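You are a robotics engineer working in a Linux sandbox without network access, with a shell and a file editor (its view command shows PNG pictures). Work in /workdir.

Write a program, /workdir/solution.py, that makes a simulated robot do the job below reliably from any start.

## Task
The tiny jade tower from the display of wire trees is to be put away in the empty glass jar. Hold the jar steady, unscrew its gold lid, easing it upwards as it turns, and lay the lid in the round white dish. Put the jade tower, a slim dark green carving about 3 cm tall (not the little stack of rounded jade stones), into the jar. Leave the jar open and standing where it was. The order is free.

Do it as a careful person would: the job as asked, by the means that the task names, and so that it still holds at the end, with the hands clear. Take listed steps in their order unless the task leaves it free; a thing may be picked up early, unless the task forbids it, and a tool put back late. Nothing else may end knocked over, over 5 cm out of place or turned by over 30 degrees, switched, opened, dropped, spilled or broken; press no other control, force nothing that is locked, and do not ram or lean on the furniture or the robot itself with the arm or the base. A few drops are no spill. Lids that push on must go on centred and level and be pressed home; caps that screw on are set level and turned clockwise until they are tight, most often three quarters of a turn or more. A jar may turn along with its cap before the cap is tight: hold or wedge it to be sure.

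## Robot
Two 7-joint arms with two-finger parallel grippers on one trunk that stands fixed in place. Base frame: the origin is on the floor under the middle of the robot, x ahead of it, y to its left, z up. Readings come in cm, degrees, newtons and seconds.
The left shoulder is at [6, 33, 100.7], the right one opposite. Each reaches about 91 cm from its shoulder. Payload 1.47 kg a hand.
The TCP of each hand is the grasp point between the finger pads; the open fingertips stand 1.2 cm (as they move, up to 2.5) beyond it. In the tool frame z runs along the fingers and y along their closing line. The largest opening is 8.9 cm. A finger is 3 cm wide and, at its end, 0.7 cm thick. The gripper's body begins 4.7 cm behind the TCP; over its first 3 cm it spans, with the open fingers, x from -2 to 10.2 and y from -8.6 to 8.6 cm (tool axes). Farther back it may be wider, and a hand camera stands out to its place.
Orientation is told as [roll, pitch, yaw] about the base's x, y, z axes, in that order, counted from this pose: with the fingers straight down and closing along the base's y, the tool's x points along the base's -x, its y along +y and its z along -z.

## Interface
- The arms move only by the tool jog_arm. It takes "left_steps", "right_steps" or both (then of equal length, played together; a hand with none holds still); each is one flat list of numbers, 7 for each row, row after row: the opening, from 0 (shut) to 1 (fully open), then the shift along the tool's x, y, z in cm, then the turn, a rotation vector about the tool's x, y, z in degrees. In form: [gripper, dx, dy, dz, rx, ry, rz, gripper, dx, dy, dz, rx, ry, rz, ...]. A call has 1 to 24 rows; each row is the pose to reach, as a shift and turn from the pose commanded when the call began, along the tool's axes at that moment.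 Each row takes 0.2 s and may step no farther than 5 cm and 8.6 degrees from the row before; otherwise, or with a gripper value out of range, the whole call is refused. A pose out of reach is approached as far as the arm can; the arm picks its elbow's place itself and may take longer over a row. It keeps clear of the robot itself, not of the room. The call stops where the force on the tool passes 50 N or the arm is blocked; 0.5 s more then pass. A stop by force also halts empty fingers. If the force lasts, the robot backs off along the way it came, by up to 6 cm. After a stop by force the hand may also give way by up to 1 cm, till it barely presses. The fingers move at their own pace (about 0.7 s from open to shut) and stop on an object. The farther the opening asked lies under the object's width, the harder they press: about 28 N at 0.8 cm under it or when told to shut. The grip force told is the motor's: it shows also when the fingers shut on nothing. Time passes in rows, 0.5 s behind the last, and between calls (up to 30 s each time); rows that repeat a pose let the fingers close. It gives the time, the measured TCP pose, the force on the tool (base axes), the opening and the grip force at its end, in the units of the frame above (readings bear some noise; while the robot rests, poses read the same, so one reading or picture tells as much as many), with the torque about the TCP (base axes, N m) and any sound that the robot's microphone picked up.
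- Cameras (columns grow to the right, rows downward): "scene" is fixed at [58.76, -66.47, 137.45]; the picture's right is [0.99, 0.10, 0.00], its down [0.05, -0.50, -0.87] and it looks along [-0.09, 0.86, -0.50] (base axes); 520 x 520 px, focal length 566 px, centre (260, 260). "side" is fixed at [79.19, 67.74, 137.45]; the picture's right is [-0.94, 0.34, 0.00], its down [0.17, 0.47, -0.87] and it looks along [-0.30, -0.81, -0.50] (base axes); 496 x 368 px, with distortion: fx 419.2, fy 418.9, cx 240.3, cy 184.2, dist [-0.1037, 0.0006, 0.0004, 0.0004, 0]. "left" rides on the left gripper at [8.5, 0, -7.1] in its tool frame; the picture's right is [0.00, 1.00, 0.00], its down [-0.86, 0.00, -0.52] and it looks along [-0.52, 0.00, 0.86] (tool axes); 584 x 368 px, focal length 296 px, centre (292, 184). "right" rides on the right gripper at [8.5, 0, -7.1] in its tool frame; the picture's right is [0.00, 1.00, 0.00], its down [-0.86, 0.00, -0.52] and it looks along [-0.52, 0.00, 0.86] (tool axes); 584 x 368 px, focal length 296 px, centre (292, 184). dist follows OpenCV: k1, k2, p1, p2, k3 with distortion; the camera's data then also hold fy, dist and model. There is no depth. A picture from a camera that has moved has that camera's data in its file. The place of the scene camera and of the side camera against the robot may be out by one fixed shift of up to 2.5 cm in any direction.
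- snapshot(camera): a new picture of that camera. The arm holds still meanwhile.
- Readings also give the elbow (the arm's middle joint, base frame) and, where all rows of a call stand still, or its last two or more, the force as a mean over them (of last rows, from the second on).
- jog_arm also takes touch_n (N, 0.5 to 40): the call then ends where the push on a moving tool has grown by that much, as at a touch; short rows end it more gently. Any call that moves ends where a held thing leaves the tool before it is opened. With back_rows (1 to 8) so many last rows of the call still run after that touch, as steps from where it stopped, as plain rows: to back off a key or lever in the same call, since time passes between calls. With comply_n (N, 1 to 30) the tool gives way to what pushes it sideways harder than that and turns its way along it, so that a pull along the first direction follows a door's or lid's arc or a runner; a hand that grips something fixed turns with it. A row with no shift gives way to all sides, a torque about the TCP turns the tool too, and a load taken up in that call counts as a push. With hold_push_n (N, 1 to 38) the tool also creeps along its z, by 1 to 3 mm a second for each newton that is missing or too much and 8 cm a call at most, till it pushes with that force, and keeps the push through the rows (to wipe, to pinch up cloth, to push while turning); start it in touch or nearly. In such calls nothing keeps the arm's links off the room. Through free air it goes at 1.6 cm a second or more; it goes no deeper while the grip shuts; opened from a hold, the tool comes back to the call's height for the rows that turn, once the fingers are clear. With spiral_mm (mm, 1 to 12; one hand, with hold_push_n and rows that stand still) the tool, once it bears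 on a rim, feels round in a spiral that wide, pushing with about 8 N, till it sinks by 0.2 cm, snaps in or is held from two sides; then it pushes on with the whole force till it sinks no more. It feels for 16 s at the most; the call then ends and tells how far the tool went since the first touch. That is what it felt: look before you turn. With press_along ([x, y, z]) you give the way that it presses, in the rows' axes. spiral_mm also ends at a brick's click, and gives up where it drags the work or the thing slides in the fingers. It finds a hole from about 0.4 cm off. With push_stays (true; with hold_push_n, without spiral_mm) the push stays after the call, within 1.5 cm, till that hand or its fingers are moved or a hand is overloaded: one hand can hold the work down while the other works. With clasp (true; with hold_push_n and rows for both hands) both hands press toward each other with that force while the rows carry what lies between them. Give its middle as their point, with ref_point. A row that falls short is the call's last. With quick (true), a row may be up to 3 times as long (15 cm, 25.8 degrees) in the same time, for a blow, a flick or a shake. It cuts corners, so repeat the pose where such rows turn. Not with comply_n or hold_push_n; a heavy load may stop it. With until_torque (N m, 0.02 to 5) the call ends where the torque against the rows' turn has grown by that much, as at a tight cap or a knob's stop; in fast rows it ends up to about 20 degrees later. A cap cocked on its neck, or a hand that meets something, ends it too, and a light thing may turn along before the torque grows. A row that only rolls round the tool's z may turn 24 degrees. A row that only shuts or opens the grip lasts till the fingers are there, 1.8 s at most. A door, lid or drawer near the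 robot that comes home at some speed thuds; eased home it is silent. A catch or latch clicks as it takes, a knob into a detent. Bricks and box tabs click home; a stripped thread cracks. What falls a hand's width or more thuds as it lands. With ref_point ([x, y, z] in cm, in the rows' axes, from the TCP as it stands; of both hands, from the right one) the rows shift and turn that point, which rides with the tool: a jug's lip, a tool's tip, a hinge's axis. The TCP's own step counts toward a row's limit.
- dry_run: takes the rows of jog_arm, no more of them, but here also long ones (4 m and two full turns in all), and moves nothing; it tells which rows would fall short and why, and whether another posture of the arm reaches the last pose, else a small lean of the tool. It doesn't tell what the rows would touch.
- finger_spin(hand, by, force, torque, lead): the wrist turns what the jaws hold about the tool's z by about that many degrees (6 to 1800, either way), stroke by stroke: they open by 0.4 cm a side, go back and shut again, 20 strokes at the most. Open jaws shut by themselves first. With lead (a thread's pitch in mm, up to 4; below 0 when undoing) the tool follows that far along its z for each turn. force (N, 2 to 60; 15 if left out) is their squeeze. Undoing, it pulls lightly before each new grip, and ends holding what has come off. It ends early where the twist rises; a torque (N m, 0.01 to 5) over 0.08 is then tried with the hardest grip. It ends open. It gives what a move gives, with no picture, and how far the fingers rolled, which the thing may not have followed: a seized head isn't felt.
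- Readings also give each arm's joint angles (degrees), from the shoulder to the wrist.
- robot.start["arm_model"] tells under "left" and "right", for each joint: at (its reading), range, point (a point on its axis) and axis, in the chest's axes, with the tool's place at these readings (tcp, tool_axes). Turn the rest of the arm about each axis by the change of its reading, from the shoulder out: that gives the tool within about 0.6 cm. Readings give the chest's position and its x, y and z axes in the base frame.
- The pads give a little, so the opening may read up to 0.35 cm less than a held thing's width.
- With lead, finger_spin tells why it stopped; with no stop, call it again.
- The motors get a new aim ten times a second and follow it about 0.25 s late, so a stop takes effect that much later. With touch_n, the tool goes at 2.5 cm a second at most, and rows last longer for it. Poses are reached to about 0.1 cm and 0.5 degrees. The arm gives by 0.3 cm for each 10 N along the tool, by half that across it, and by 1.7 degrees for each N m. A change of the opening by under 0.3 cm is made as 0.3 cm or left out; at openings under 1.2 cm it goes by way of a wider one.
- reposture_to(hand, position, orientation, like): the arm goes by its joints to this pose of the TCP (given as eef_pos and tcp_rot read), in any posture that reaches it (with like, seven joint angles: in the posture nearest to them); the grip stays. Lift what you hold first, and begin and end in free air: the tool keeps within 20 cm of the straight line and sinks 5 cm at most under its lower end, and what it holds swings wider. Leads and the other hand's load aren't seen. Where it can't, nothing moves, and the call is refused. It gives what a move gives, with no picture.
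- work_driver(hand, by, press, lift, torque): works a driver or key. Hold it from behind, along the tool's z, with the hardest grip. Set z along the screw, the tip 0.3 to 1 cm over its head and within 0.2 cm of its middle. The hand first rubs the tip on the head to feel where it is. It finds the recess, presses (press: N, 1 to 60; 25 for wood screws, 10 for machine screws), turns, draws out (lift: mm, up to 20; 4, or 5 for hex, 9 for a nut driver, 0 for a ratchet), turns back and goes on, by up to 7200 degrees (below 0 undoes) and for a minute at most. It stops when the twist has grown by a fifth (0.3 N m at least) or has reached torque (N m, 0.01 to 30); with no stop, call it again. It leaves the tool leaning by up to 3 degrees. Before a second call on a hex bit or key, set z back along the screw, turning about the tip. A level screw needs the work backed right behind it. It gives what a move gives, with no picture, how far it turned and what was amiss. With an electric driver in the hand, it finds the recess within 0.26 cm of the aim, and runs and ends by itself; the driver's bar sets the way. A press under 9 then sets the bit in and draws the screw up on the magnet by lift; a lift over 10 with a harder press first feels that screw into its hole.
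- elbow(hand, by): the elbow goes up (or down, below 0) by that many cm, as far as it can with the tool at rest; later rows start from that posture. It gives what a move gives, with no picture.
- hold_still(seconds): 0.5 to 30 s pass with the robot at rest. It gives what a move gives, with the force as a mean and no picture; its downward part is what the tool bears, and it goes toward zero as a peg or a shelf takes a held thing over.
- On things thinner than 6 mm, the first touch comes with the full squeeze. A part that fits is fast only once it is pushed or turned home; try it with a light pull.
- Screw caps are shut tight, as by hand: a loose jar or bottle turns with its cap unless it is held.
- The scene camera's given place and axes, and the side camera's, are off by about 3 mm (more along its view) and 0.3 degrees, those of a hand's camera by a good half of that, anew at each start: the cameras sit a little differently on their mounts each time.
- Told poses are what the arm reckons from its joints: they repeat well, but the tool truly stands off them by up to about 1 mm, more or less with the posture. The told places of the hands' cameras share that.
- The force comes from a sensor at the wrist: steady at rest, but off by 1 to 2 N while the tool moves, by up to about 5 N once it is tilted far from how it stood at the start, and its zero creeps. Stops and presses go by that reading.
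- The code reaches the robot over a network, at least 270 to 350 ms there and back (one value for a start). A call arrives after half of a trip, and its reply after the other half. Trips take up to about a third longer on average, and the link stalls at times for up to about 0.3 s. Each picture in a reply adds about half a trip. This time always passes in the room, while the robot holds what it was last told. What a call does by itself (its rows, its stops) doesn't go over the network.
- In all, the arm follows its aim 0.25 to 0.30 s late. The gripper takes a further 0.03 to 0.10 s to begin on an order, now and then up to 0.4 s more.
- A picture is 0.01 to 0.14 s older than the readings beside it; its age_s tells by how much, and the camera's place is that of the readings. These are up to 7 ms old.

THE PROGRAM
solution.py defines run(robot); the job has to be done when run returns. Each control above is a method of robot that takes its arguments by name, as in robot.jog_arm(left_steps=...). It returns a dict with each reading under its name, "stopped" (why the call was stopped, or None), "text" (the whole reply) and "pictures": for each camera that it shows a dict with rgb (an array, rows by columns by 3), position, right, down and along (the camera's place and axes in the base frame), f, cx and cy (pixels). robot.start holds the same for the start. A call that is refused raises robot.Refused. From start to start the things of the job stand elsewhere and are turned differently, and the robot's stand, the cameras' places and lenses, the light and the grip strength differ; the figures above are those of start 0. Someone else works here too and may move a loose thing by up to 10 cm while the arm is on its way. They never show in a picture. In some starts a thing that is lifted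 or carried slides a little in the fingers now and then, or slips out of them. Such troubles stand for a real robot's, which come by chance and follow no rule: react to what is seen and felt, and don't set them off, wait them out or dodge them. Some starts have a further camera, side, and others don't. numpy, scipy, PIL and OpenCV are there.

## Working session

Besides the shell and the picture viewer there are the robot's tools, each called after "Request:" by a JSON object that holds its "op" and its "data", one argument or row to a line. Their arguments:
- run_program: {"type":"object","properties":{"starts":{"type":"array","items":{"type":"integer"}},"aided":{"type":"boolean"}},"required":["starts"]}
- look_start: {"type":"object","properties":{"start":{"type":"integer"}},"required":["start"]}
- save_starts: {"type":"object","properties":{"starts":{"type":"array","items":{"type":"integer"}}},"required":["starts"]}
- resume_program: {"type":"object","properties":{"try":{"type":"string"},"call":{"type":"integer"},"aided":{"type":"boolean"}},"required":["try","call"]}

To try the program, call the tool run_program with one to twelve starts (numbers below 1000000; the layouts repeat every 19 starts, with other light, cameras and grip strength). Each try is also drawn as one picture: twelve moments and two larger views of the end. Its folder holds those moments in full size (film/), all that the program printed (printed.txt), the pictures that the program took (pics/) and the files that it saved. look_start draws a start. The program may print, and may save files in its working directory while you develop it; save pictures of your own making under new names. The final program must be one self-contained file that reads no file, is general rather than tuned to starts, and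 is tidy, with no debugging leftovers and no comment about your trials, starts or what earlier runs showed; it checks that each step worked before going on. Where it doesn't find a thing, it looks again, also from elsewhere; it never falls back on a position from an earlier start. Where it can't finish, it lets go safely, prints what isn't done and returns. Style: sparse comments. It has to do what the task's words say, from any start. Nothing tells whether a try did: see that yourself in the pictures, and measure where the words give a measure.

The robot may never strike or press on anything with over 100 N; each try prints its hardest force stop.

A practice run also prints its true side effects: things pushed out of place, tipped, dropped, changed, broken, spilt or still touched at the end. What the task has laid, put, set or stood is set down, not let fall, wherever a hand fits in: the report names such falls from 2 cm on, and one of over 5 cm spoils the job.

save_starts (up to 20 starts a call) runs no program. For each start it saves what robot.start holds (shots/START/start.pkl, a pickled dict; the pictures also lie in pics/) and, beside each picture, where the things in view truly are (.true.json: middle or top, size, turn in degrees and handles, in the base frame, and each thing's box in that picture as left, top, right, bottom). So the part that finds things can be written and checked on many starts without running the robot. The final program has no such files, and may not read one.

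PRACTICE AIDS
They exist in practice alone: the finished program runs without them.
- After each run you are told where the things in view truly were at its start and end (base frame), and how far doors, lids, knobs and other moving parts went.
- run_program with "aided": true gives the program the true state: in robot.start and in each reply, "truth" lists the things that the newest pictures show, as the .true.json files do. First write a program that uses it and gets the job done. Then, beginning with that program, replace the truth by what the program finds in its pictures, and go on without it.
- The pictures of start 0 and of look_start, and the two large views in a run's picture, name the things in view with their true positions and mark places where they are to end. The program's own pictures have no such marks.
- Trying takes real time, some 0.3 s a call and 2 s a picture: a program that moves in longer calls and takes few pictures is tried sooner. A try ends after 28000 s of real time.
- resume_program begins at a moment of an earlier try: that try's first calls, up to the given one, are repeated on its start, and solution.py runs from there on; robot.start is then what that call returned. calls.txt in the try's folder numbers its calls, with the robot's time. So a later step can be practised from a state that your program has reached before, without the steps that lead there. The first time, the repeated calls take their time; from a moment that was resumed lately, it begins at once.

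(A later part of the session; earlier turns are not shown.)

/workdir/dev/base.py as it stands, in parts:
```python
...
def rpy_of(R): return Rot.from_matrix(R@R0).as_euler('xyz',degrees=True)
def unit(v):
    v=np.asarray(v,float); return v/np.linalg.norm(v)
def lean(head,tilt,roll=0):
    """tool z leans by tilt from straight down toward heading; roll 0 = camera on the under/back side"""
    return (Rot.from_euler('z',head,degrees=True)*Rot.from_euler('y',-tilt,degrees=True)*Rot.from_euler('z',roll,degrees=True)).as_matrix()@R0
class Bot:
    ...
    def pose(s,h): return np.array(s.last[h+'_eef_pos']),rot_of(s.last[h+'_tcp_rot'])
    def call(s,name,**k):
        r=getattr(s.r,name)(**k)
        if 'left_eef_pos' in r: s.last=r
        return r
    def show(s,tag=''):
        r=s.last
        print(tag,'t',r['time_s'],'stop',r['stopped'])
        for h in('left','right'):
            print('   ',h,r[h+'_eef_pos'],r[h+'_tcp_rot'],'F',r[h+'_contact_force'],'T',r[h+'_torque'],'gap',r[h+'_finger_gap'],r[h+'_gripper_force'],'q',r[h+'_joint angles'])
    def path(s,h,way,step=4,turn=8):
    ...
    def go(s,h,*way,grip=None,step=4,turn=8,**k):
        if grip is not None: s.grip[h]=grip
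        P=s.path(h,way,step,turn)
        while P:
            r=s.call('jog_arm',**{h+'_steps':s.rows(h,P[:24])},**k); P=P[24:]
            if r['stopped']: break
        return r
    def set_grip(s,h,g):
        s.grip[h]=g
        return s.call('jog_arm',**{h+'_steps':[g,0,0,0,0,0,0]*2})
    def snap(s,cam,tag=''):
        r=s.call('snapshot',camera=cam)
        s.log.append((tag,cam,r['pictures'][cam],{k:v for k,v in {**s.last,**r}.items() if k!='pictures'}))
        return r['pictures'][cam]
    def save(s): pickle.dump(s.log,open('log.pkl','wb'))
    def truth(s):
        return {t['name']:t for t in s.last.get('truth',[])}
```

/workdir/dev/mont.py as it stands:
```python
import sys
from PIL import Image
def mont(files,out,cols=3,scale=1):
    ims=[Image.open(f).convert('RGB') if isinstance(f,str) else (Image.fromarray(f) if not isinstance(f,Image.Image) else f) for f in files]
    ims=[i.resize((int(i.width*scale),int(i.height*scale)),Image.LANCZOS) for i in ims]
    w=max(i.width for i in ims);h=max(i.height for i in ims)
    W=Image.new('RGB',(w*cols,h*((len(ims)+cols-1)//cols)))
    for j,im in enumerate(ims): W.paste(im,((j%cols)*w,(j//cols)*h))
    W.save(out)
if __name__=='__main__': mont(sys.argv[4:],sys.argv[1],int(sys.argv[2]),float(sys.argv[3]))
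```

View /tmp/c.png

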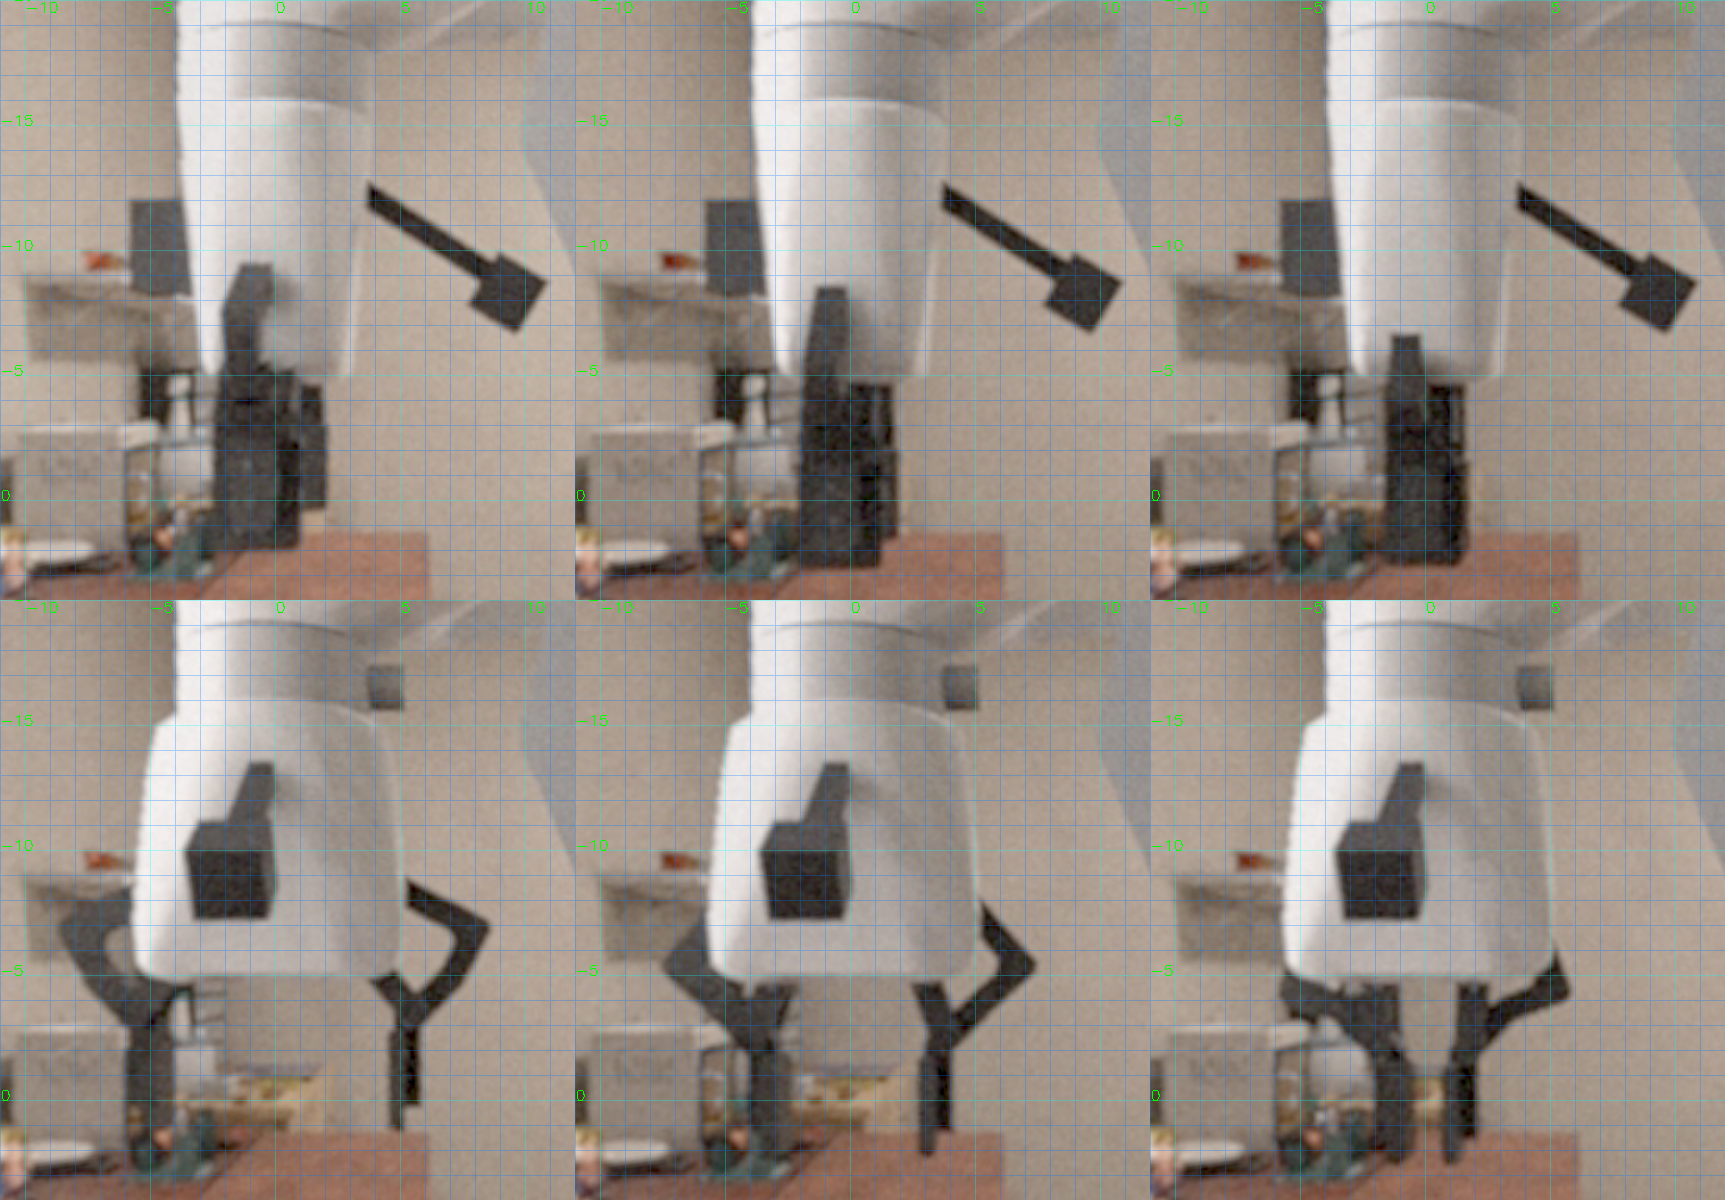

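```bash
cd /workdir; cat >> dev/base.py <<'E'
class Arm:
    def __init__(s,start,h):
        m=start['arm_model'][h]; C=np.array(start['chest axes']).T; o=np.array(start['chest position'])
        s.at=np.array(m['at']); s.lo,s.hi=np.array(m['range']).T
        s.pt=np.array(m['point'])@C.T+o; s.ax=np.array([unit(a) for a in m['axis']])@C.T
        s.tcp=C@m['tcp']+o; s.R=C@np.array(m['tool_axes']).T
    def fk(s,q):
        T=Rot.from_rotvec(s.ax*(np.asarray(q)-s.at)[:,None],degrees=True).as_matrix()
        R=np.eye(3); t=np.zeros(3); P=[];A=[]
        for i in range(7):
            P.append(R@s.pt[i]+t); A.append(R@s.ax[i])
            t=R@(s.pt[i]-T[i]@s.pt[i])+t; R=R@T[i]
        return R@s.tcp+t,R@s.R,np.array(P),np.array(A)
    def ik(s,p,R,q,rest=None,margin=6,it=60):
        q=np.array(q,float); rest=q.copy() if rest is None else np.array(rest,float)
        for k in range(it):
            t,S,P,A=s.fk(q)
            e=np.r_[p-t,20*Rot.from_matrix(R@S.T).as_rotvec()]
            J=np.c_[np.cross(A,t-P),20*A].T
            Ji=J.T@np.linalg.inv(J@J.T+np.eye(6)*.5)
            d=np.degrees(Ji@e)
            if k<it-15: d+=(np.eye(7)-Ji@J)@(rest-q)*.2
            q=np.clip(q+d/max(1,abs(d).max()/15),s.lo+margin,s.hi-margin)
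        return q,np.linalg.norm(e)
E
python3 - <<'E'
import sys; sys.path.insert(0,'dev')
from vis import *
np.set_printoptions(precision=1,suppress=True,linewidth=150)
s=pickle.load(open('shots/0/start.pkl','rb'))
A=Arm(s,'right');B=Arm(s,'left')
print(A.fk([130.6,-115.7,-36.6,131.2,-70.5,94.2,-175.2])[0], rpy_of(A.fk([130.6,-115.7,-36.6,131.2,-70.5,94.2,-175.2])[1]))
print(A.fk(np.zeros(7))[0],A.fk(np.zeros(7))[1],A.fk(np.zeros(7))[2])
for j in [(61.3,-8.2),(46.9,26.9),(40.4,27.3),(65.6,2.4),(41.3,14.8),(58.3,25.1),(43,2.5),(47.6,-13.1),(63.6,15.6)]:
    az=np.degrees(np.arctan2(j[1]+33,j[0]-6))
    for head in (az,60,75,90):
        q,e=A.ik(np.array([*j,83.2]),lean(head,80,180),[az,20,0,60,0,-30,0])
        P=A.fk(q)[2]
        print(j,round(head),q,round(e,2),'elbow',P[3],'wrist',P[5])
E
```

```text
[ 41.6 -13.3 112.1] [  9.5 -51.4  69.8]
[ -4.1 -33.  188.9] [[-1. -0. -0.]
 [ 0. -1.  0.]
 [-0.  0.  1.]] [[  6.  -33.  100.7]
 [  6.  -33.  100.7]
 [  6.  -33.  130. ]
 [ 11.2 -33.  130. ]
 [  3.5 -33.  164.2]
 [  3.5 -33.  164.2]
 [ -4.1 -33.  173.9]]
(61.3, -8.2) 24 [ 24.2  53.    0.  125.8   0.  -78.9  -0. ] 0.0 elbow [ 30.2 -22.1 114.1] wrist [ 37.9 -18.7  80. ]
(61.3, -8.2) 60 [  8.   59.3  -6.5 105.6 -57.9 -76.2  16.1] 0.0 elbow [ 33.7 -29.7 111.1] wrist [ 50.3 -31.4  80.3]
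(61.3, -8.2) 75 [  9.7  68.5 -14.6  83.4 -71.9 -83.5  31.6] 0.0 elbow [ 34.9 -29.4 106.7] wrist [ 58.6 -33.8  81.1]
(61.3, -8.2) 90 [  6.   85.7 -16.9  43.7 -81.8 -89.   51.9] 1.01 elbow [ 35.6 -31.4  97.8] wrist [ 67.3 -33.3  82.9]
(46.9, 26.9) 56 [ 55.7  62.    0.   98.8  -0.  -60.8   0. ] 0.0 elbow [ 22.   -9.6 109.8] wrist [32.4  5.7 80. ]
(46.9, 26.9) 60 [ 52.7  62.1   0.3  98.4  -8.1 -60.7   2.5] 0.0 elbow [ 23.2 -10.4 109.7] wrist [34.4  4.5 80. ]
(46.9, 26.9) 75 [ 43.8  65.3   0.1  90.2 -36.3 -59.4  14.4] 0.0 elbow [ 26.8 -13.1 108.2] wrist [42.1  1.7 80.2]
(46.9, 26.9) 90 [ 42.6  75.1  -9.4  66.2 -59.  -63.9  38.4] 0.0 elbow [ 28.4 -13.6 103.2] wrist [51.6  1.6 81.6]
(40.4, 27.3) 60 [ 60.3  59.    0.  106.7  -0.  -65.7   0. ] 0.0 elbow [ 19.8  -8.9 111.3] wrist [27.7  5.  80. ]
(40.4, 27.3) 60 [ 60.5  59.   -0.  106.7   0.5 -65.7  -0.1] 0.0 elbow [ 19.7  -8.8 111.3] wrist [27.6  5.1 80. ]
(40.4, 27.3) 75 [ 50.9  60.5  -0.1 102.5 -26.5 -64.6   7.7] 0.0 elbow [ 23.7 -11.2 110.5] wrist [34.8  2.3 80.1]
(40.4, 27.3) 90 [ 46.1  66.1  -4.1  87.6 -51.8 -65.2  23.3] 0.0 elbow [ 26.3 -12.5 107.8] wrist [43.4  1.8 80.6]
(65.6, 2.4) 31 [ 30.7  58.9   0.  106.9   0.  -65.8  -0. ] 0.0 elbow [ 29.9 -18.8 111.3] wrist [ 43.6 -10.7  80. ]
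(65.6, 2.4) 60 [ 16.5  65.7  -3.9  88.5 -51.2 -65.2  22.5] 0.0 elbow [ 33.8 -25.2 108. ] wrist [ 55.4 -21.2  80.6]
(65.6, 2.4) 75 [ 17.7  79.5 -16.7  57.4 -65.1 -73.7  46.8] 0.0 elbow [ 34.8 -25.4 101.1] wrist [ 64.4 -23.4  82.4]
(65.6, 2.4) 90 [ 10.5  85.6  -3.6  39.7 -88.4 -74.6  55.5] 3.31 elbow [ 35.2 -27.9  97.7] wrist [ 67.2 -23.   84.2]
(41.3, 14.8) 54 [ 53.6  52.5  -0.  128.1  -0.  -80.6  -0. ] 0.0 elbow [ 21.7 -11.7 114.3] wrist [26.1 -5.8 80. ]
(41.3, 14.8) 60 [ 49.5  52.7  -0.9 127.6 -11.1 -80.3   0.6] 0.0 elbow [ 23.2 -12.9 114.3] wrist [28.6 -7.4 80. ]
(41.3, 14.8) 75 [ 41.1  54.2  -2.9 121.5 -36.4 -77.9   4.6] 0.0 elbow [ 26.4 -15.6 113.6] wrist [ 35.3 -10.1  80. ]
(41.3, 14.8) 90 [ 37.1  58.5  -6.8 108.  -58.7 -77.5  14.9] 0.0 elbow [ 28.5 -16.8 111.5] wrist [ 43.3 -10.8  80.2]
(58.3, 25.1) 48 [ 48.   69.    0.   82.1  -0.  -51.1   0. ] 0.0 elbow [ 25.6 -11.3 106.3] wrist [41.2  6.1 80. ]
(58.3, 25.1) 60 [ 39.2  70.9   2.3  77.7 -25.5 -50.1  11.1] 0.0 elbow [ 28.6 -14.3 105.3] wrist [46.8  2.2 80.1]
(58.3, 25.1) 75 [ 35.5  82.3  -6.7  50.4 -56.3 -51.8  43. ] 0.0 elbow [ 30.6 -16.3  99.4] wrist [56.8 -0.7 82. ]
(58.3, 25.1) 90 [ 30.5  95.5   4.3  18.7 -91.1 -55.1  67.1] 4.78 elbow [ 30.5 -18.1  92.7] wrist [60.  -0.4 85.7]
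(43, 2.5) 44 [ 43.8  50.8   0.  142.6  -0.  -89.   -0. ] 2.54 elbow [ 24.8 -15.  115.1] wrist [ 24.5 -15.3  80. ]
(43, 2.5) 60 [ 31.3  50.8  -1.1 139.8 -29.1 -89.   -4.5] 0.42 elbow [ 28.3 -19.6 115.1] wrist [ 29.7 -19.4  80. ]
(43, 2.5) 75 [ 26.7  52.3  -6.5 131.  -52.5 -86.    0.7] 0.0 elbow [ 29.8 -21.7 114.5] wrist [ 36.5 -22.3  80. ]
(43, 2.5) 90 [ 24.8  56.3 -10.4 116.4 -71.7 -85.7  10.1] 0.0 elbow [ 31.1 -22.4 112.6] wrist [ 44.3 -23.1  80.1]
(47.6, -13.1) 26 [ 25.6  52.1  -0.  151.6   0.  -89.    0. ] 8.38 elbow [ 29.8 -21.6 114.5] wrist [ 23.7 -24.5  80. ]
(47.6, -13.1) 60 [  4.   51.2  -6.5 138.3 -60.  -89.   -5.6] 0.04 elbow [ 32.1 -31.8 115. ] wrist [ 34.1 -34.9  80. ]
(47.6, -13.1) 75 [  4.2  54.4 -11.5 124.2 -77.8 -88.7   3.9] 0.0 elbow [ 32.8 -32.1 113.5] wrist [ 41.5 -38.   80. ]
(47.6, -13.1) 90 [  1.3  59.2  -9.6 107.  -93.9 -89.   13.6] 0.07 elbow [ 33.8 -33.2 111.2] wrist [ 49.4 -38.7  80.2]
(63.6, 15.6) 40 [ 40.2  65.2   0.   90.9  -0.  -56.1  -0. ] 0.0 elbow [ 28.  -14.4 108.2] wrist [44.  -0.9 80. ]
(63.6, 15.6) 60 [ 27.9  69.5   0.6  80.1 -39.4 -54.8  18.6] 0.0 elbow [ 31.8 -19.3 106. ] wrist [52.9 -7.7 80.4]
(63.6, 15.6) 75 [ 27.3  85.5 -14.5  43.6 -61.2 -60.5  52.4] 0.0 elbow [ 32.9 -20.6  97.9] wrist [ 62.9 -10.2  82.9]
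(63.6, 15.6) 90 [ 21.8  95.4  -1.2  18.8 -89.  -64.4  67.5] 5.18 elbow [ 32.7 -22.5  92.7] wrist [64.7 -9.8 85.7]
```

```bash
cd /workdir; python3 - <<'E'
import sys; sys.path.insert(0,'dev')
from vis import *
np.set_printoptions(precision=0,suppress=True,linewidth=170)
s=pickle.load(open('shots/0/start.pkl','rb'))
A=Arm(s,'right');B=Arm(s,'left')
for j in [(61.3,-8.2),(40.4,27.3),(65.6,2.4),(58.3,25.1),(43,2.5),(47.6,-13.1)]:
    az=np.degrees(np.arctan2(j[1]+33,j[0]-6))
    for head in (az,az+20,az+40):
      for seed in ([az,30,0,80,140,80,140],[az,30,0,80,140,80,-140],[az,30,0,80,-140,80,-140],[az,30,0,80,-140,80,140]):
        q,e=A.ik(np.array([*j,83.2]),lean(head,80,180),seed)
        P=A.fk(q)[2]
        if e<.3: print(j,round(head),np.sign(seed[4]),np.sign(seed[6]),q,'elbow',P[3],'wrist',P[5])
E
```

```text
(61.3, -8.2) 44 1 -1 [  24.   30.   -9.  129.  148.   64. -164.] elbow [ 24. -26. 124.] wrist [ 43. -23.  95.]
(61.3, -8.2) 64 1 -1 [  20.   35.  -13.  120.  120.   73. -154.] elbow [ 26. -27. 122.] wrist [ 48. -28.  94.]
(61.3, -8.2) 64 -1 -1 [  81.  107.  -77.  126. -169.  111.  -94.] elbow [15. -7. 91.] wrist [ 44. -27.  88.]
(40.4, 27.3) 80 1 1 [ 12.  55.  47. 104. 139.  33. 169.] elbow [ 31. -24. 115.] wrist [38.  4. 95.]
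(40.4, 27.3) 80 1 -1 [  62.   40.  -10.  109.  148.   56. -158.] elbow [ 17. -13. 120.] wrist [34.  5. 94.]
(40.4, 27.3) 100 1 -1 [  58.   46.  -14.  100.  121.   68. -145.] elbow [ 20. -13. 117.] wrist [40.  4. 94.]
(40.4, 27.3) 100 -1 -1 [ 107.  110.  -85.  106. -169.  100.  -91.] elbow [ 3. -5. 90.] wrist [37.  2. 88.]
(40.4, 27.3) 100 -1 1 [   8.   98.   74.   62. -169.  -30.   72.] elbow [ 34. -24.  95.] wrist [52.  4. 85.]
(65.6, 2.4) 51 1 1 [-17.  55.  47. 104. 139.  33. 169.] elbow [ 32. -37. 115.] wrist [ 52. -16.  95.]
(65.6, 2.4) 51 1 -1 [  33.   40.  -10.  109.  148.   56. -158.] elbow [ 26. -21. 120.] wrist [ 49. -14.  94.]
(65.6, 2.4) 71 1 -1 [  28.   46.  -14.  101.  121.   68. -145.] elbow [ 28. -22. 117.] wrist [ 54. -18.  94.]
(65.6, 2.4) 71 -1 -1 [  78.  110.  -85.  106. -169.  100.  -91.] elbow [17. -7. 90.] wrist [ 50. -18.  88.]
(65.6, 2.4) 71 -1 1 [ -22.   98.   74.   63. -169.  -29.   72.] elbow [ 35. -39.  95.] wrist [ 64. -23.  85.]
(58.3, 25.1) 68 1 1 [  7.  73.  57.  76. 129.  16. 169.] elbow [ 34. -25. 107.] wrist [51.  3. 95.]
(58.3, 25.1) 68 1 -1 [  51.   53.  -10.   85.  145.   46. -150.] elbow [ 24. -13. 114.] wrist [46.  5. 94.]
(58.3, 25.1) 88 1 -1 [  47.   60.  -15.   75.  121.   63. -134.] elbow [ 26. -14. 111.] wrist [52.  2. 93.]
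(58.3, 25.1) 88 -1 -1 [  80.  111.  -93.   80. -169.   87.  -90.] elbow [16. -7. 91.] wrist [50.  1. 87.]
(43, 2.5) 64 1 -1 [  43.   20.  -11.  148.  146.   71. -169.] elbow [ 18. -24. 126.] wrist [ 32. -18.  95.]
(43, 2.5) 84 1 -1 [  36.   26.  -15.  138.  116.   78. -162.] elbow [ 21. -24. 125.] wrist [ 38. -20.  95.]
(43, 2.5) 84 -1 -1 [ 108.  102.  -69.  144. -169.  122.  -98.] elbow [ 2. -5. 93.] wrist [ 33. -21.  89.]
(47.6, -13.1) 66 1 -1 [  16.   21.  -16.  147.  113.   80. -166.] elbow [ 21. -30. 126.] wrist [ 36. -33.  95.]
(47.6, -13.1) 66 -1 -1 [  92.   99.  -65.  154. -169.  128. -102.] elbow [10. -4. 94.] wrist [ 31. -32.  89.]
```

```bash
cd /workdir; cat > dev/e2.py <<'E'
def run(robot):
    b=Bot(robot); T={}
    b.go('left',([38,45,112],lean(0,0)))
    for p,R in [([55,-15,108],lean(0,10)),([66,-8,104],lean(0,35)),([68,-7,96],lean(0,45)),([71,-6,92],lean(5,45)),([66,2,100],lean(-20,45)),([62,-22,100],lean(15,60)),([62,-30,110],lean(-15,30))]:
        b.go('right',(p,R),grip=.6); b.show(); b.snap('right'); T.update(b.log[-1][3] and {t['name']:t for t in b.log[-1][3]['truth']})
    for t in T.values(): print(t)
    b.save()
E
cat dev/base.py dev/e2.py > solution.py
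```

```text
(no output)
```

Request:
{"op": "run_program", "data": {
  "starts": [1],
  "aided": true
}}

```text
start 1: the program ran to its end; ended at 22 s after 15 calls; force stops 0; side effects: none; picture: runs/003_start1/film.png
truly, at the start (base frame, cm): empty bead jar middle [46.9, 26.9, 82.6], turned -99.0 degrees; bead dish middle [56.5, 45.0, 80.6], turned -114.0 degrees; jade carving middle [77.0, -5.8, 85.4], turned -90.0 degrees; lid of the empty bead jar middle [46.9, 26.9, 86.9], turned -99.0 degrees; trailing bead plant middle [75.3, 55.3, 83.7], turned -90.0 degrees
truly, at the end (base frame, cm): empty bead jar middle [46.9, 26.9, 82.6], turned -99.0 degrees; bead dish middle [56.5, 45.0, 80.6], turned -114.0 degrees; jade carving middle [77.0, -5.8, 85.4], turned -90.0 degrees; lid of the empty bead jar middle [46.9, 26.9, 86.9], turned -99.0 degrees; coiled wire willow middle [79.7, -7.9, 90.3], turned -90.0 degrees; white pitted pebble middle [76.8, -5.9, 82.2], turned -90.0 degrees
]
{'name': 'empty bead jar', 'centre': [46.9, 26.9, 82.6], 'size': [6.2, 6.2, 9.3], 'yaw': -99.0, 'tilt': 0, 'foot_top_z': [78.0, 87.3]}
{'name': 'bead dish', 'centre': [56.5, 45.0, 80.6], 'size': [11.0, 10.7, 5.1], 'yaw': -114.0, 'tilt': 0, 'foot_top_z': [78.0, 83.1]}
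{'name': 'jade carving', 'centre': [77.0, -5.8, 85.4], 'size': [1.4, 1.4, 3.2], 'yaw': -90.0, 'tilt': 0, 'foot_top_z': [83.8, 87.0]}
{'name': 'lid of the empty bead jar', 'centre': [46.9, 26.9, 86.9], 'size': [5.3, 5.2, 1.5], 'yaw': -99.0, 'tilt': 0, 'foot_top_z': [86.1, 87.6]}
{'name': 'white pitted pebble', 'centre': [76.8, -5.9, 82.2], 'size': [5.7, 7.1, 3.2], 'yaw': -90.0, 'tilt': 0, 'foot_top_z': [80.6, 83.8]}
{'name': 'coiled wire willow', 'centre': [79.7, -7.9, 90.3], 'size': [16.1, 15.1, 24.6], 'yaw': -90.0, 'tilt': 0, 'foot_top_z': [78.0, 102.6]}
{'name': 'bead lavender pot', 'centre': [75.7, 2.3, 83.3], 'size': [5.6, 5.4, 10.7], 'yaw': -90.0, 'tilt': 0, 'foot_top_z': [78.0, 88.7]}
{'name': 'amber chip tree', 'centre': [79.4, 8.1, 86.2], 'size': [10.5, 8.3, 17.0], 'yaw': -90.0, 'tilt': 0, 'foot_top_z': [77.7, 94.8]}
{'name': 'garnet chip tree', 'centre': [76.2, 15.9, 82.1], 'size': [12.0, 9.2, 8.6], 'yaw': -90.0, 'tilt': 0, 'foot_top_z': [77.8, 86.4]}
{'name': 'blue crystal tree', 'centre': [87.8, 2.1, 84.6], 'size': [7.8, 5.7, 13.3], 'yaw': -90.0, 'tilt': 0, 'foot_top_z': [78.0, 91.3]}
{'name': 'purple bead wisteria', 'centre': [93.9, -7.6, 85.0], 'size': [10.9, 9.1, 14.5], 'yaw': -90.0, 'tilt': 0, 'foot_top_z': [77.8, 92.3]}
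{'name': 'crooked copper tree', 'centre': [86.2, 13.8, 84.5], 'size': [9.2, 5.1, 13.0], 'yaw': -90.0, 'tilt': 0, 'foot_top_z': [78.0, 91.0]}
{'name': 'brown chip sapling', 'centre': [89.3, 9.9, 81.4], 'size': [6.2, 5.8, 6.7], 'yaw': -90.0, 'tilt': 0, 'foot_top_z': [78.0, 84.7]}
{'name': 'black chip tree', 'centre': [82.6, 21.3, 83.8], 'size': [8.8, 6.2, 11.7], 'yaw': -90.0, 'tilt': 0, 'foot_top_z': [77.9, 89.6]}
{'name': 'cream packing box lid', 'centre': [89.4, -21.1, 73.0], 'size': [10.0, 12.0, 2.8], 'yaw': -90.0, 'tilt': 0, 'foot_top_z': [71.6, 74.4]}
{'name': 'yellow chip tree', 'centre': [99.4, 1.8, 84.1], 'size': [11.8, 8.5, 12.1], 'yaw': -90.0, 'tilt': 0, 'foot_top_z': [78.0, 90.1]}
{'name': 'small bead plant', 'centre': [74.2, 26.4, 81.5], 'size': [10.1, 7.7, 7.0], 'yaw': -90.0, 'tilt': 0, 'foot_top_z': [78.0, 85.0]}
{'name': 'pink bead tree', 'centre': [96.5, 16.9, 83.7], 'size': [11.9, 8.7, 11.7], 'yaw': -90.0, 'tilt': 0, 'foot_top_z': [77.8, 89.5]}
```

```bash
cd /workdir; grep -A2 stop runs/003_start1/printed.txt | grep -v left | cut -c1-220; python3 dev/mont.py /tmp/a.png 3 1 runs/003_start1/pics/0[0-9][0-9]_right.png
```

```text
 t 4.4 stop None
    right [54.92, -14.99, 108.0] [0.1, -9.8, 0.1] F [0.1, -0.2, -0.1] T [0.03, 0.0, 0.01] gap 5.29 0.1 q [31.1, 0.7, -9.5, 100.2, -3.5, 70.0, -157.6]
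 t 6.6 stop None
    right [66.02, -7.92, 104.05] [-0.2, -34.9, -0.1] F [0.3, 0.0, 0.2] T [0.0, 0.04, 0.01] gap 5.29 0.0 q [34.1, 12.6, -8.9, 102.0, -22.3, 35.7, -139.2]
 t 9.4 stop None
    right [68.13, -7.12, 96.02] [0.3, -45.3, -0.4] F [0.0, -0.5, 0.0] T [0.05, 0.0, 0.07] gap 5.29 0.1 q [43.5, 21.1, -22.7, 108.8, -45.4, 13.7, -113.6]
 t 11.3 stop None
    right [71.02, -6.06, 92.02] [-0.5, -44.9, 5.4] F [-0.3, 0.1, -0.3] T [-0.02, -0.07, 0.01] gap 5.29 0.1 q [37.2, 29.6, -18.3, 103.4, -43.0, 7.3, -119.8]
 t 13.8 stop None
    right [66.0, 2.0, 100.01] [0.1, -44.9, -19.8] F [-0.2, 0.2, 0.3] T [-0.01, 0.01, 0.0] gap 5.29 0.1 q [56.1, 29.6, -21.8, 86.8, -38.3, 46.6, -98.6]
 t 17.8 stop None
    right [62.03, -21.93, 99.9] [0.5, -60.2, 14.6] F [0.1, -0.1, -0.1] T [0.0, -0.02, 0.03] gap 5.29 0.1 q [76.5, 37.5, -90.6, 133.4, -57.0, -49.8, -109.0]
 t 21.3 stop None
    right [61.91, -30.01, 110.0] [-0.1, -30.2, -15.0] F [0.1, -0.1, -0.1] T [0.0, 0.0, 0.01] gap 5.29 0.0 q [45.1, 50.3, -94.7, 65.4, -119.3, -79.3, -12.7]
```

View /tmp/a.png

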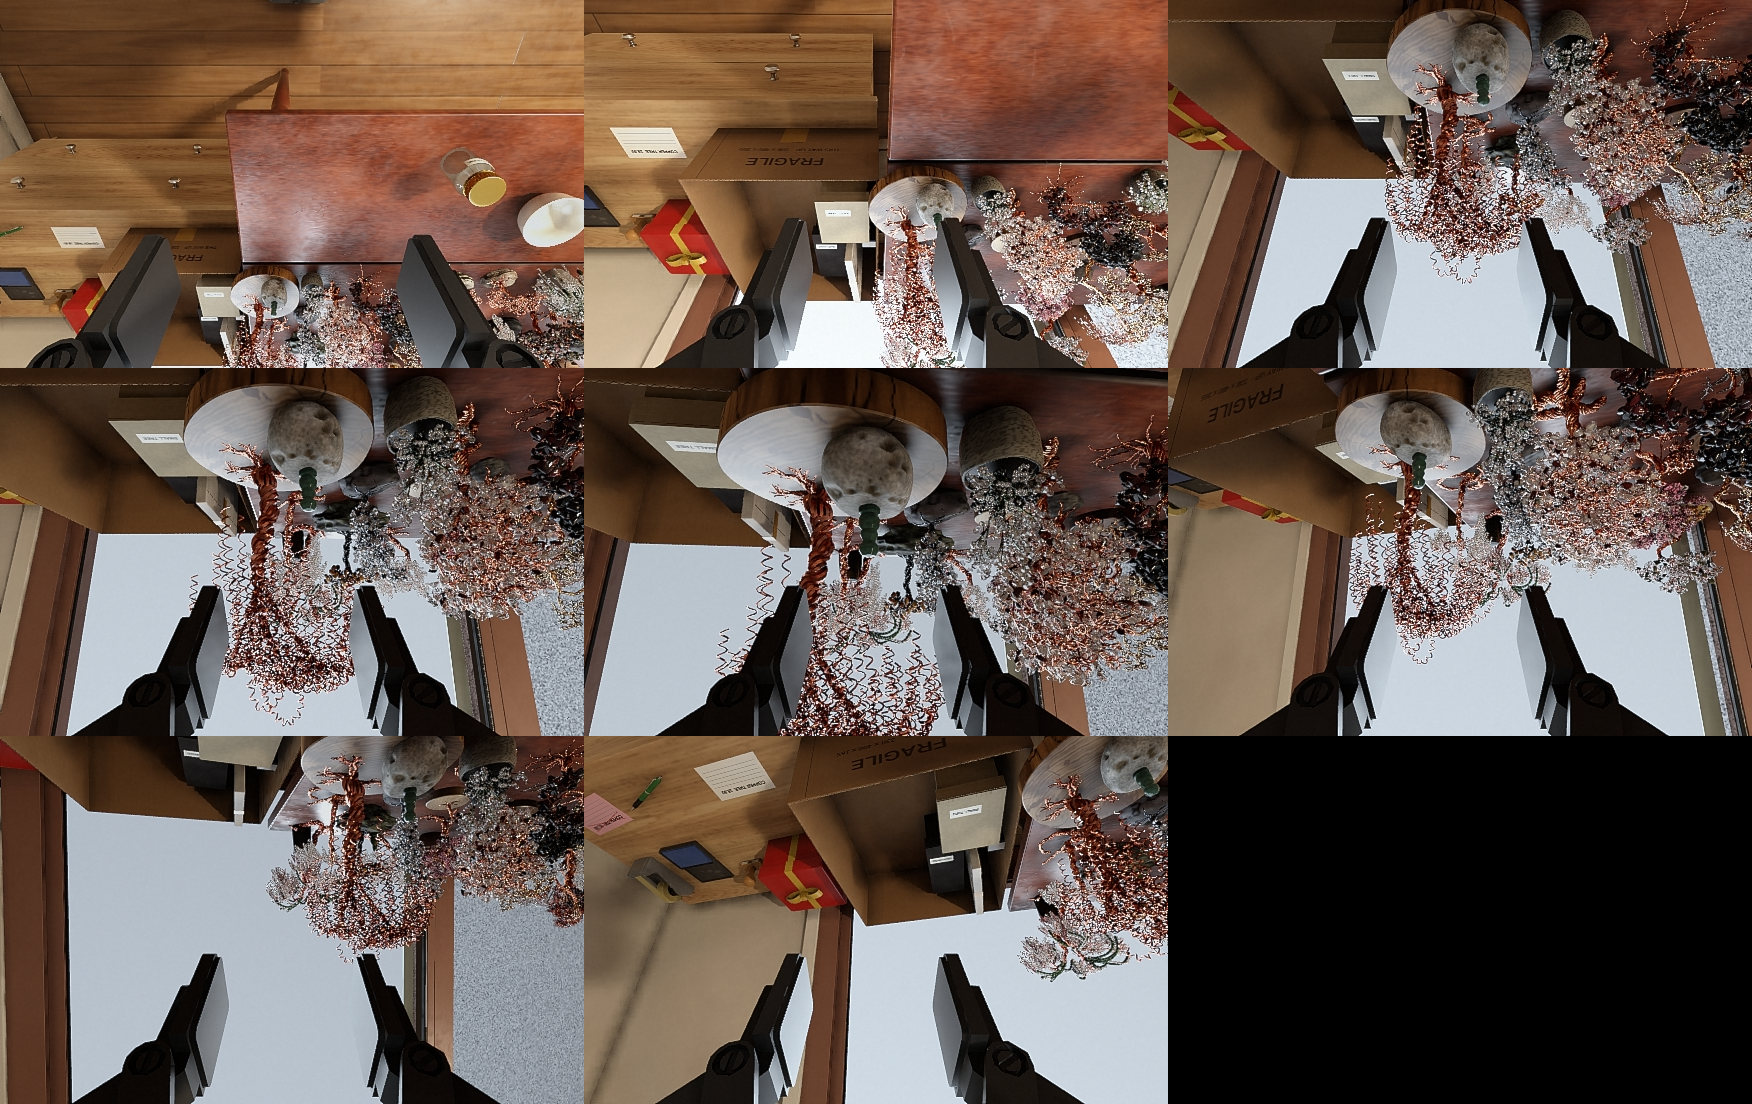

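```bash
cd /workdir; cat > dev/e3.py <<'E'
def run(robot):
    b=Bot(robot); T=b.truth(); A=Arm(robot.start,'right'); B=Arm(robot.start,'left')
    j=np.array(T['empty bead jar']['centre']); UP=np.array([0,0,1.])
    az=np.degrees(np.arctan2(j[1]+33,j[0]-6)); head=az+25
    b.go('left',([40,48,112],lean(0,0)))
    R=lean(head,80,180); f=np.array([np.cos(np.radians(head)),np.sin(np.radians(head)),0])
    g=np.array([j[0],j[1],83.2])-.7*f
    pre=g-10*f+14*UP
    q,e=A.ik(pre,R,[az,30,0,110,140,60,-155]); print(q,e)
    r=b.call('reposture_to',hand='right',position=list(pre),orientation=list(rpy_of(R)),like=list(q)); b.show('pre'); print(r['text'][-400:])
    b.snap('right'); b.snap('scene')
    b.go('right',(g-8*f,R)); b.show('low'); b.snap('right')
    b.go('right',(g,R),step=2,touch_n=6); b.show('at'); b.snap('right')
    b.set_grip('right',0.5); b.show('held'); b.snap('scene')
    top=np.array([j[0],j[1],88.5])
    b.go('left',([42,42,108],lean(100,0)),([42,42,108],lean(180,0)),(top+14*UP,lean(head+180,0))); b.show('over'); b.snap('left')
    b.go('left',(top+5*UP,lean(head+180-35,0)),grip=.8); b.show('over'); b.snap('left')
    b.go('left',(top,lean(head+180-35,0)),step=1,touch_n=6); b.show('down'); b.snap('left'); b.snap('right');b.snap('scene')
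    for k in range(7):
        b.set_grip('left',.4); b.show('grip')
        for m in range(2):
            r=b.call('jog_arm',left_steps=sum(([.4,0,0,-.02*i,0,0,-35/3*i] for i in (1,2,3)),[])); b.show('turn')
        if k==0: print(r['text']); b.snap('scene'); b.snap('right')
        r=b.call('jog_arm',left_steps=[.4,0,0,-.15,0,0,0,.4,0,0,-.3,0,0,0,.4,0,0,-.3,0,0,0,.4,0,0,-.3,0,0,0]); b.show('pull')
        if abs(r['left_contact_force'][2])<2.5: break
        b.call('jog_arm',left_steps=[.4,0,0,.3,0,0,0])
        b.set_grip('left',.72)
        b.call('jog_arm',left_steps=sum(([.72,0,0,0,0,0,70/3*i] for i in (1,2,3)),[])); b.show('back')
    p,S=b.pose('left'); b.go('left',(p+4*UP,S),step=.5,touch_n=8); b.show('lift')
    b.snap('right'); b.snap('left'); b.snap('scene')
    b.save()
E
cat dev/base.py dev/e3.py > solution.py
```

```text
(no output)
```

Request:
{"op": "run_program", "data": {
  "starts": [1],
  "aided": true
}}

```text
start 1: the program crashed; ended at 19 s after 12 calls; force stops 0; side effects: jar empty is still touched; picture: runs/004_start1/film.png
truly, at the start (base frame, cm): empty bead jar middle [46.9, 26.9, 82.6], turned -99.0 degrees; bead dish middle [56.5, 45.0, 80.6], turned -114.0 degrees; jade carving middle [77.0, -5.8, 85.4], turned -90.0 degrees; lid of the empty bead jar middle [46.9, 26.9, 86.9], turned -99.0 degrees; trailing bead plant middle [75.3, 55.3, 83.7], turned -90.0 degrees
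truly, at the end (base frame, cm): empty bead jar middle [46.8, 26.9, 82.7], turned -98.0 degrees; bead dish middle [56.5, 45.0, 80.6], turned -114.0 degrees; jade carving middle [77.0, -5.8, 85.4], turned -90.0 degrees; lid of the empty bead jar middle [46.8, 26.9, 86.9], turned -98.0 degrees; small bead plant middle [74.2, 26.4, 81.5], turned -90.0 degrees; little copper tree middle [76.1, 34.6, 82.0], turned -90.0 degrees; garnet chip tree middle [76.2, 15.9, 82.1], turned -90.0 degrees; flat copper tree middle [75.8, 43.9, 82.1], turned -90.0 degrees; black chip tree middle [82.6, 21.3, 83.8], turned -90.0 degrees; bronze bead tree middle [84.8, 31.3, 82.0], turned -90.0 degrees; bead lavender pot middle [75.7, 2.3, 83.3], turned -90.0 degrees; amber chip tree middle [79.4, 8.1, 86.2], turned -90.0 degrees; trailing bead plant middle [75.3, 55.3, 83.7], turned -90.0 degrees; crooked copper tree middle [86.2, 13.8, 84.5], turned -90.0 degrees; lime bead wisteria middle [86.2, 40.6, 85.0], turned -90.0 degrees; white pitted pebble middle [76.8, -5.9, 82.2], turned -90.0 degrees
.0, 89.1, 147.2]
    right [45.2, 16.31, 97.15] [-0.9, 79.9, -100.2] F [-0.5, -1.1, 0.1] T [-0.03, -0.04, -0.04] gap 8.88 0.1 q [45.7, 14.7, -5.0, 122.9, 125.2, 51.1, -144.9]
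]
right_eef_pos: [45.2, 16.31, 97.15]
right_tcp_rot: [-0.9, 79.9, -100.2]
right_contact_force: [-0.5, -1.1, 0.1]
right_torque: [-0.03, -0.04, -0.04]
right_finger_gap: 8.88
right_gripper_force: 0.1
right_joint angles: [45.7, 14.7, -5.0, 122.9, 125.2, 51.1, -144.9]
right_elbow: [15.1, -24.39, 127.7]
chest position: [-0.01, -0.01, 100.7]
chest axes: [[1.0, 0.0, 0.0], [0.0, 1.0, 0.0], [0.0, 0.0, 1.0]]
low t 7.6 stop None
    left [39.98, 47.99, 112.0] [0.0, 0.0, 0.0] F [-0.3, 0.5, 0.2] T [-0.07, -0.04, 0.0] gap 8.88 0.1 q [-55.6, -22.2, 24.6, 111.3, 9.0, 89.0, 147.2]
    right [45.55, 18.34, 83.24] [-0.4, 80.0, -99.7] F [-0.2, -0.8, 0.2] T [-0.04, -0.04, -0.01] gap 8.88 0.0 q [46.3, 36.0, -5.6, 116.9, 134.4, 61.8, -158.1]
at t 12.1 stop None
    left [39.99, 47.99, 112.0] [0.0, 0.0, 0.0] F [0.1, 0.6, 0.4] T [-0.09, 0.01, 0.0] gap 8.88 0.1 q [-55.6, -22.1, 24.6, 111.3, 9.0, 89.1, 147.2]
    right [46.7, 26.25, 83.24] [2.5, 80.2, -96.7] F [-0.4, -0.8, 0.3] T [-0.03, -0.04, -0.03] gap 8.88 0.1 q [50.4, 44.4, -3.5, 101.1, 137.8, 53.8, -155.6]
held t 14.4 stop None
    left [39.99, 47.99, 112.0] [0.0, 0.1, 0.0] F [-0.1, 0.3, 0.3] T [-0.05, -0.02, 0.0] gap 8.88 0.0 q [-55.6, -22.1, 24.6, 111.3, 9.0, 89.1, 147.2]
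    right [46.72, 26.22, 83.23] [2.3, 80.2, -97.0] F [-0.6, -0.9, 0.0] T [-0.02, -0.01, -0.03] gap 6.14 27.9 q [50.3, 44.3, -3.5, 101.1, 137.7, 53.7, -155.6]
Traceback (most recent call last):
  File "solution.py", line 94, in run
    b.go('left',([42,42,108],lean(100,0)),([42,42,108],lean(180,0)),(top+14*UP,lean(head+180,0))); b.show('over'); b.snap('left')
    ~~~~^^^^^^^^^^^^^^^^^^^^^^^^^^^^^^^^^^^^^^^^^^^^^^^^^^^^^^^^^^^^^^^^^^^^^^^^^^^^^^^^^^^^^^^^^
  File "solution.py", line 42, in go
    r=s.call('jog_arm',**{h+'_steps':s.rows(h,P[:24])},**k); P=P[24:]
  File "solution.py", line 17, in call
    r=getattr(s.r,name)(**k)
Refused: row 1 steps farther than a row can; nothing moved
```

```bash
cd /workdir; cat >> dev/base.py <<'E'
UP=np.array([0,0,1.])
def wrap(a): return (a+180)%360-180
def swing(b,arm,h,p,R,seed):
    q,e=arm.ik(np.array(p,float),R,seed)
    print('swing',h,np.round(q),round(e,2))
    return b.call('reposture_to',hand=h,position=[float(x) for x in p],orientation=[float(x) for x in rpy_of(R)],like=[float(x) for x in q])
def down_seed(h,p,yaw):
    s=1 if h=='right' else -1
    az=np.degrees(np.arctan2(p[1]+33*s,p[0]-6))
    return [s*az,0,0,100,0,80,wrap(s*(az-yaw)-180)]
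E
python3 - <<'E'
s=open('/workdir/dev/e3.py').read()
s=s.replace("b.go('left',([42,42,108],lean(100,0)),([42,42,108],lean(180,0)),(top+14*UP,lean(head+180,0)))","swing(b,B,'left',[44,44,106],lean(head+180,0),down_seed('left',[44,44],head+180)); b.go('left',(top+14*UP,lean(head+180,0)))")
open('/workdir/dev/e3.py','w').write(s)
E
cat dev/base.py dev/e3.py > solution.py
```

```text
(no output)
```

Request:
{"op": "run_program", "data": {
  "starts": [1],
  "aided": true
}}

```text
start 1: the program ran to its end; ended at 72 s after 50 calls; force stops 0; side effects: jar empty is still touched; jar empty/cap is still touched; picture: runs/005_start1/film.png
truly, at the start (base frame, cm): empty bead jar middle [46.9, 26.9, 82.6], turned -99.0 degrees; bead dish middle [56.5, 45.0, 80.6], turned -114.0 degrees; jade carving middle [77.0, -5.8, 85.4], turned -90.0 degrees; lid of the empty bead jar middle [46.9, 26.9, 86.9], turned -99.0 degrees; trailing bead plant middle [75.3, 55.3, 83.7], turned -90.0 degrees
truly, at the end (base frame, cm): empty bead jar middle [46.8, 26.9, 82.7], turned -98.0 degrees; bead dish middle [56.5, 45.0, 80.6], turned -114.0 degrees; jade carving middle [77.0, -5.8, 85.4], turned -90.0 degrees; lid of the empty bead jar middle [46.9, 26.8, 91.6], turned -178.0 degrees; small bead plant middle [74.2, 26.4, 81.5], turned -90.0 degrees; little copper tree middle [76.1, 34.6, 82.0], turned -90.0 degrees; garnet chip tree middle [76.2, 15.9, 82.1], turned -90.0 degrees; flat copper tree middle [75.8, 43.9, 82.1], turned -90.0 degrees; black chip tree middle [82.6, 21.3, 83.8], turned -90.0 degrees; bronze bead tree middle [84.8, 31.3, 82.0], turned -90.0 degrees; bead lavender pot middle [75.7, 2.3, 83.3], turned -90.0 degrees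; amber chip tree middle [79.4, 8.1, 86.2], turned -90.0 degrees; trailing bead plant middle [75.3, 55.3, 83.7], turned -90.0 degrees; crooked copper tree middle [86.2, 13.8, 84.5], turned -90.0 degrees; lime bead wisteria middle [86.2, 40.6, 85.0], turned -90.0 degrees; white pitted pebble middle [76.8, -5.9, 82.2], turned -90.0 degrees
.2, -4.4, 13.7, 135.7, 1.2, 49.0, 123.4]
    right [46.77, 26.16, 83.17] [-0.8, 79.9, -100.1] F [2.2, -2.0, 0.1] T [0.0, -0.02, 0.01] gap 6.14 28.4 q [50.2, 44.3, -3.4, 101.0, 137.4, 53.4, -154.9]
pull t 56.7 stop None
    left [46.83, 26.89, 88.9] [-0.1, 0.3, -64.3] F [-2.0, 1.7, -2.7] T [0.12, 0.07, -0.04] gap 5.22 28.0 q [-5.2, -4.7, 13.7, 135.7, 1.2, 49.1, 123.3]
    right [46.76, 26.18, 83.32] [-0.3, 80.0, -99.5] F [1.3, -2.5, 1.8] T [0.0, -0.03, -0.04] gap 6.14 28.0 q [50.2, 44.2, -3.4, 101.1, 137.4, 53.4, -154.9]
back t 60.9 stop None
    left [46.92, 26.87, 88.78] [0.2, 0.0, -134.6] F [-0.3, 0.0, 0.3] T [0.01, -0.05, 0.0] gap 6.4 0.1 q [-1.9, -4.6, 10.3, 136.0, 1.3, 48.3, 52.9]
    right [46.71, 26.2, 83.18] [-0.5, 79.8, -99.7] F [-0.4, -0.7, -0.3] T [0.05, -0.05, -0.02] gap 6.14 28.1 q [50.3, 44.3, -3.4, 101.0, 137.5, 53.2, -155.0]
grip t 62.5 stop None
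    left [46.89, 26.89, 88.78] [0.1, 0.0, -134.4] F [-1.5, 1.3, 0.8] T [0.07, 0.06, 0.0] gap 5.25 27.9 q [-1.9, -4.6, 10.3, 136.0, 1.2, 48.5, 53.2]
    right [46.78, 26.11, 83.17] [-0.3, 79.8, -99.7] F [1.2, -2.1, -0.1] T [0.03, -0.06, -0.08] gap 6.14 28.2 q [50.2, 44.3, -3.4, 101.1, 137.6, 53.3, -155.0]
turn t 64.1 stop None
    left [46.84, 26.91, 88.83] [-0.1, 0.1, -99.6] F [-1.5, 0.9, 0.6] T [0.06, 0.0, -0.04] gap 5.25 28.1 q [-3.3, -4.6, 11.7, 135.8, 1.2, 48.8, 88.0]
    right [46.75, 26.13, 83.17] [-1.0, 79.8, -100.3] F [1.6, -2.4, 0.1] T [-0.01, 0.02, 0.0] gap 6.14 28.1 q [50.2, 44.3, -3.4, 101.0, 137.4, 53.3, -154.8]
turn t 65.6 stop None
    left [46.84, 26.89, 88.87] [0.1, 0.1, -64.4] F [-1.9, 1.2, 0.4] T [0.0, 0.02, -0.01] gap 5.25 28.2 q [-4.6, -4.8, 13.1, 136.0, 1.2, 48.6, 123.3]
    right [46.76, 26.13, 83.17] [-1.0, 79.8, -100.3] F [1.8, -2.1, 0.2] T [-0.02, -0.02, -0.03] gap 6.14 27.8 q [50.2, 44.3, -3.4, 101.0, 137.5, 53.3, -154.9]
pull t 67.3 stop None
    left [46.87, 26.88, 89.19] [0.1, 0.1, -64.5] F [-2.1, 1.1, -0.4] T [0.04, 0.08, -0.01] gap 5.25 27.9 q [-4.6, -5.0, 13.0, 135.6, 1.3, 49.3, 123.1]
    right [46.74, 26.15, 83.18] [-1.5, 79.9, -100.8] F [1.7, -1.8, 0.3] T [-0.02, 0.05, -0.06] gap 6.14 28.2 q [50.2, 44.3, -3.4, 101.0, 137.5, 53.3, -154.8]
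lift t 69.9 stop None
    left [46.87, 26.8, 93.22] [0.2, 0.0, -64.5] F [-0.2, -0.3, 0.2] T [0.04, -0.02, -0.01] gap 5.25 27.7 q [-4.5, -8.6, 12.8, 132.1, 2.1, 56.2, 122.5]
    right [46.69, 26.24, 83.2] [-0.5, 79.8, -99.8] F [-0.7, -0.8, 0.0] T [-0.02, -0.05, -0.03] gap 6.14 28.1 q [50.3, 44.3, -3.4, 101.0, 137.5, 53.3, -155.0]
```

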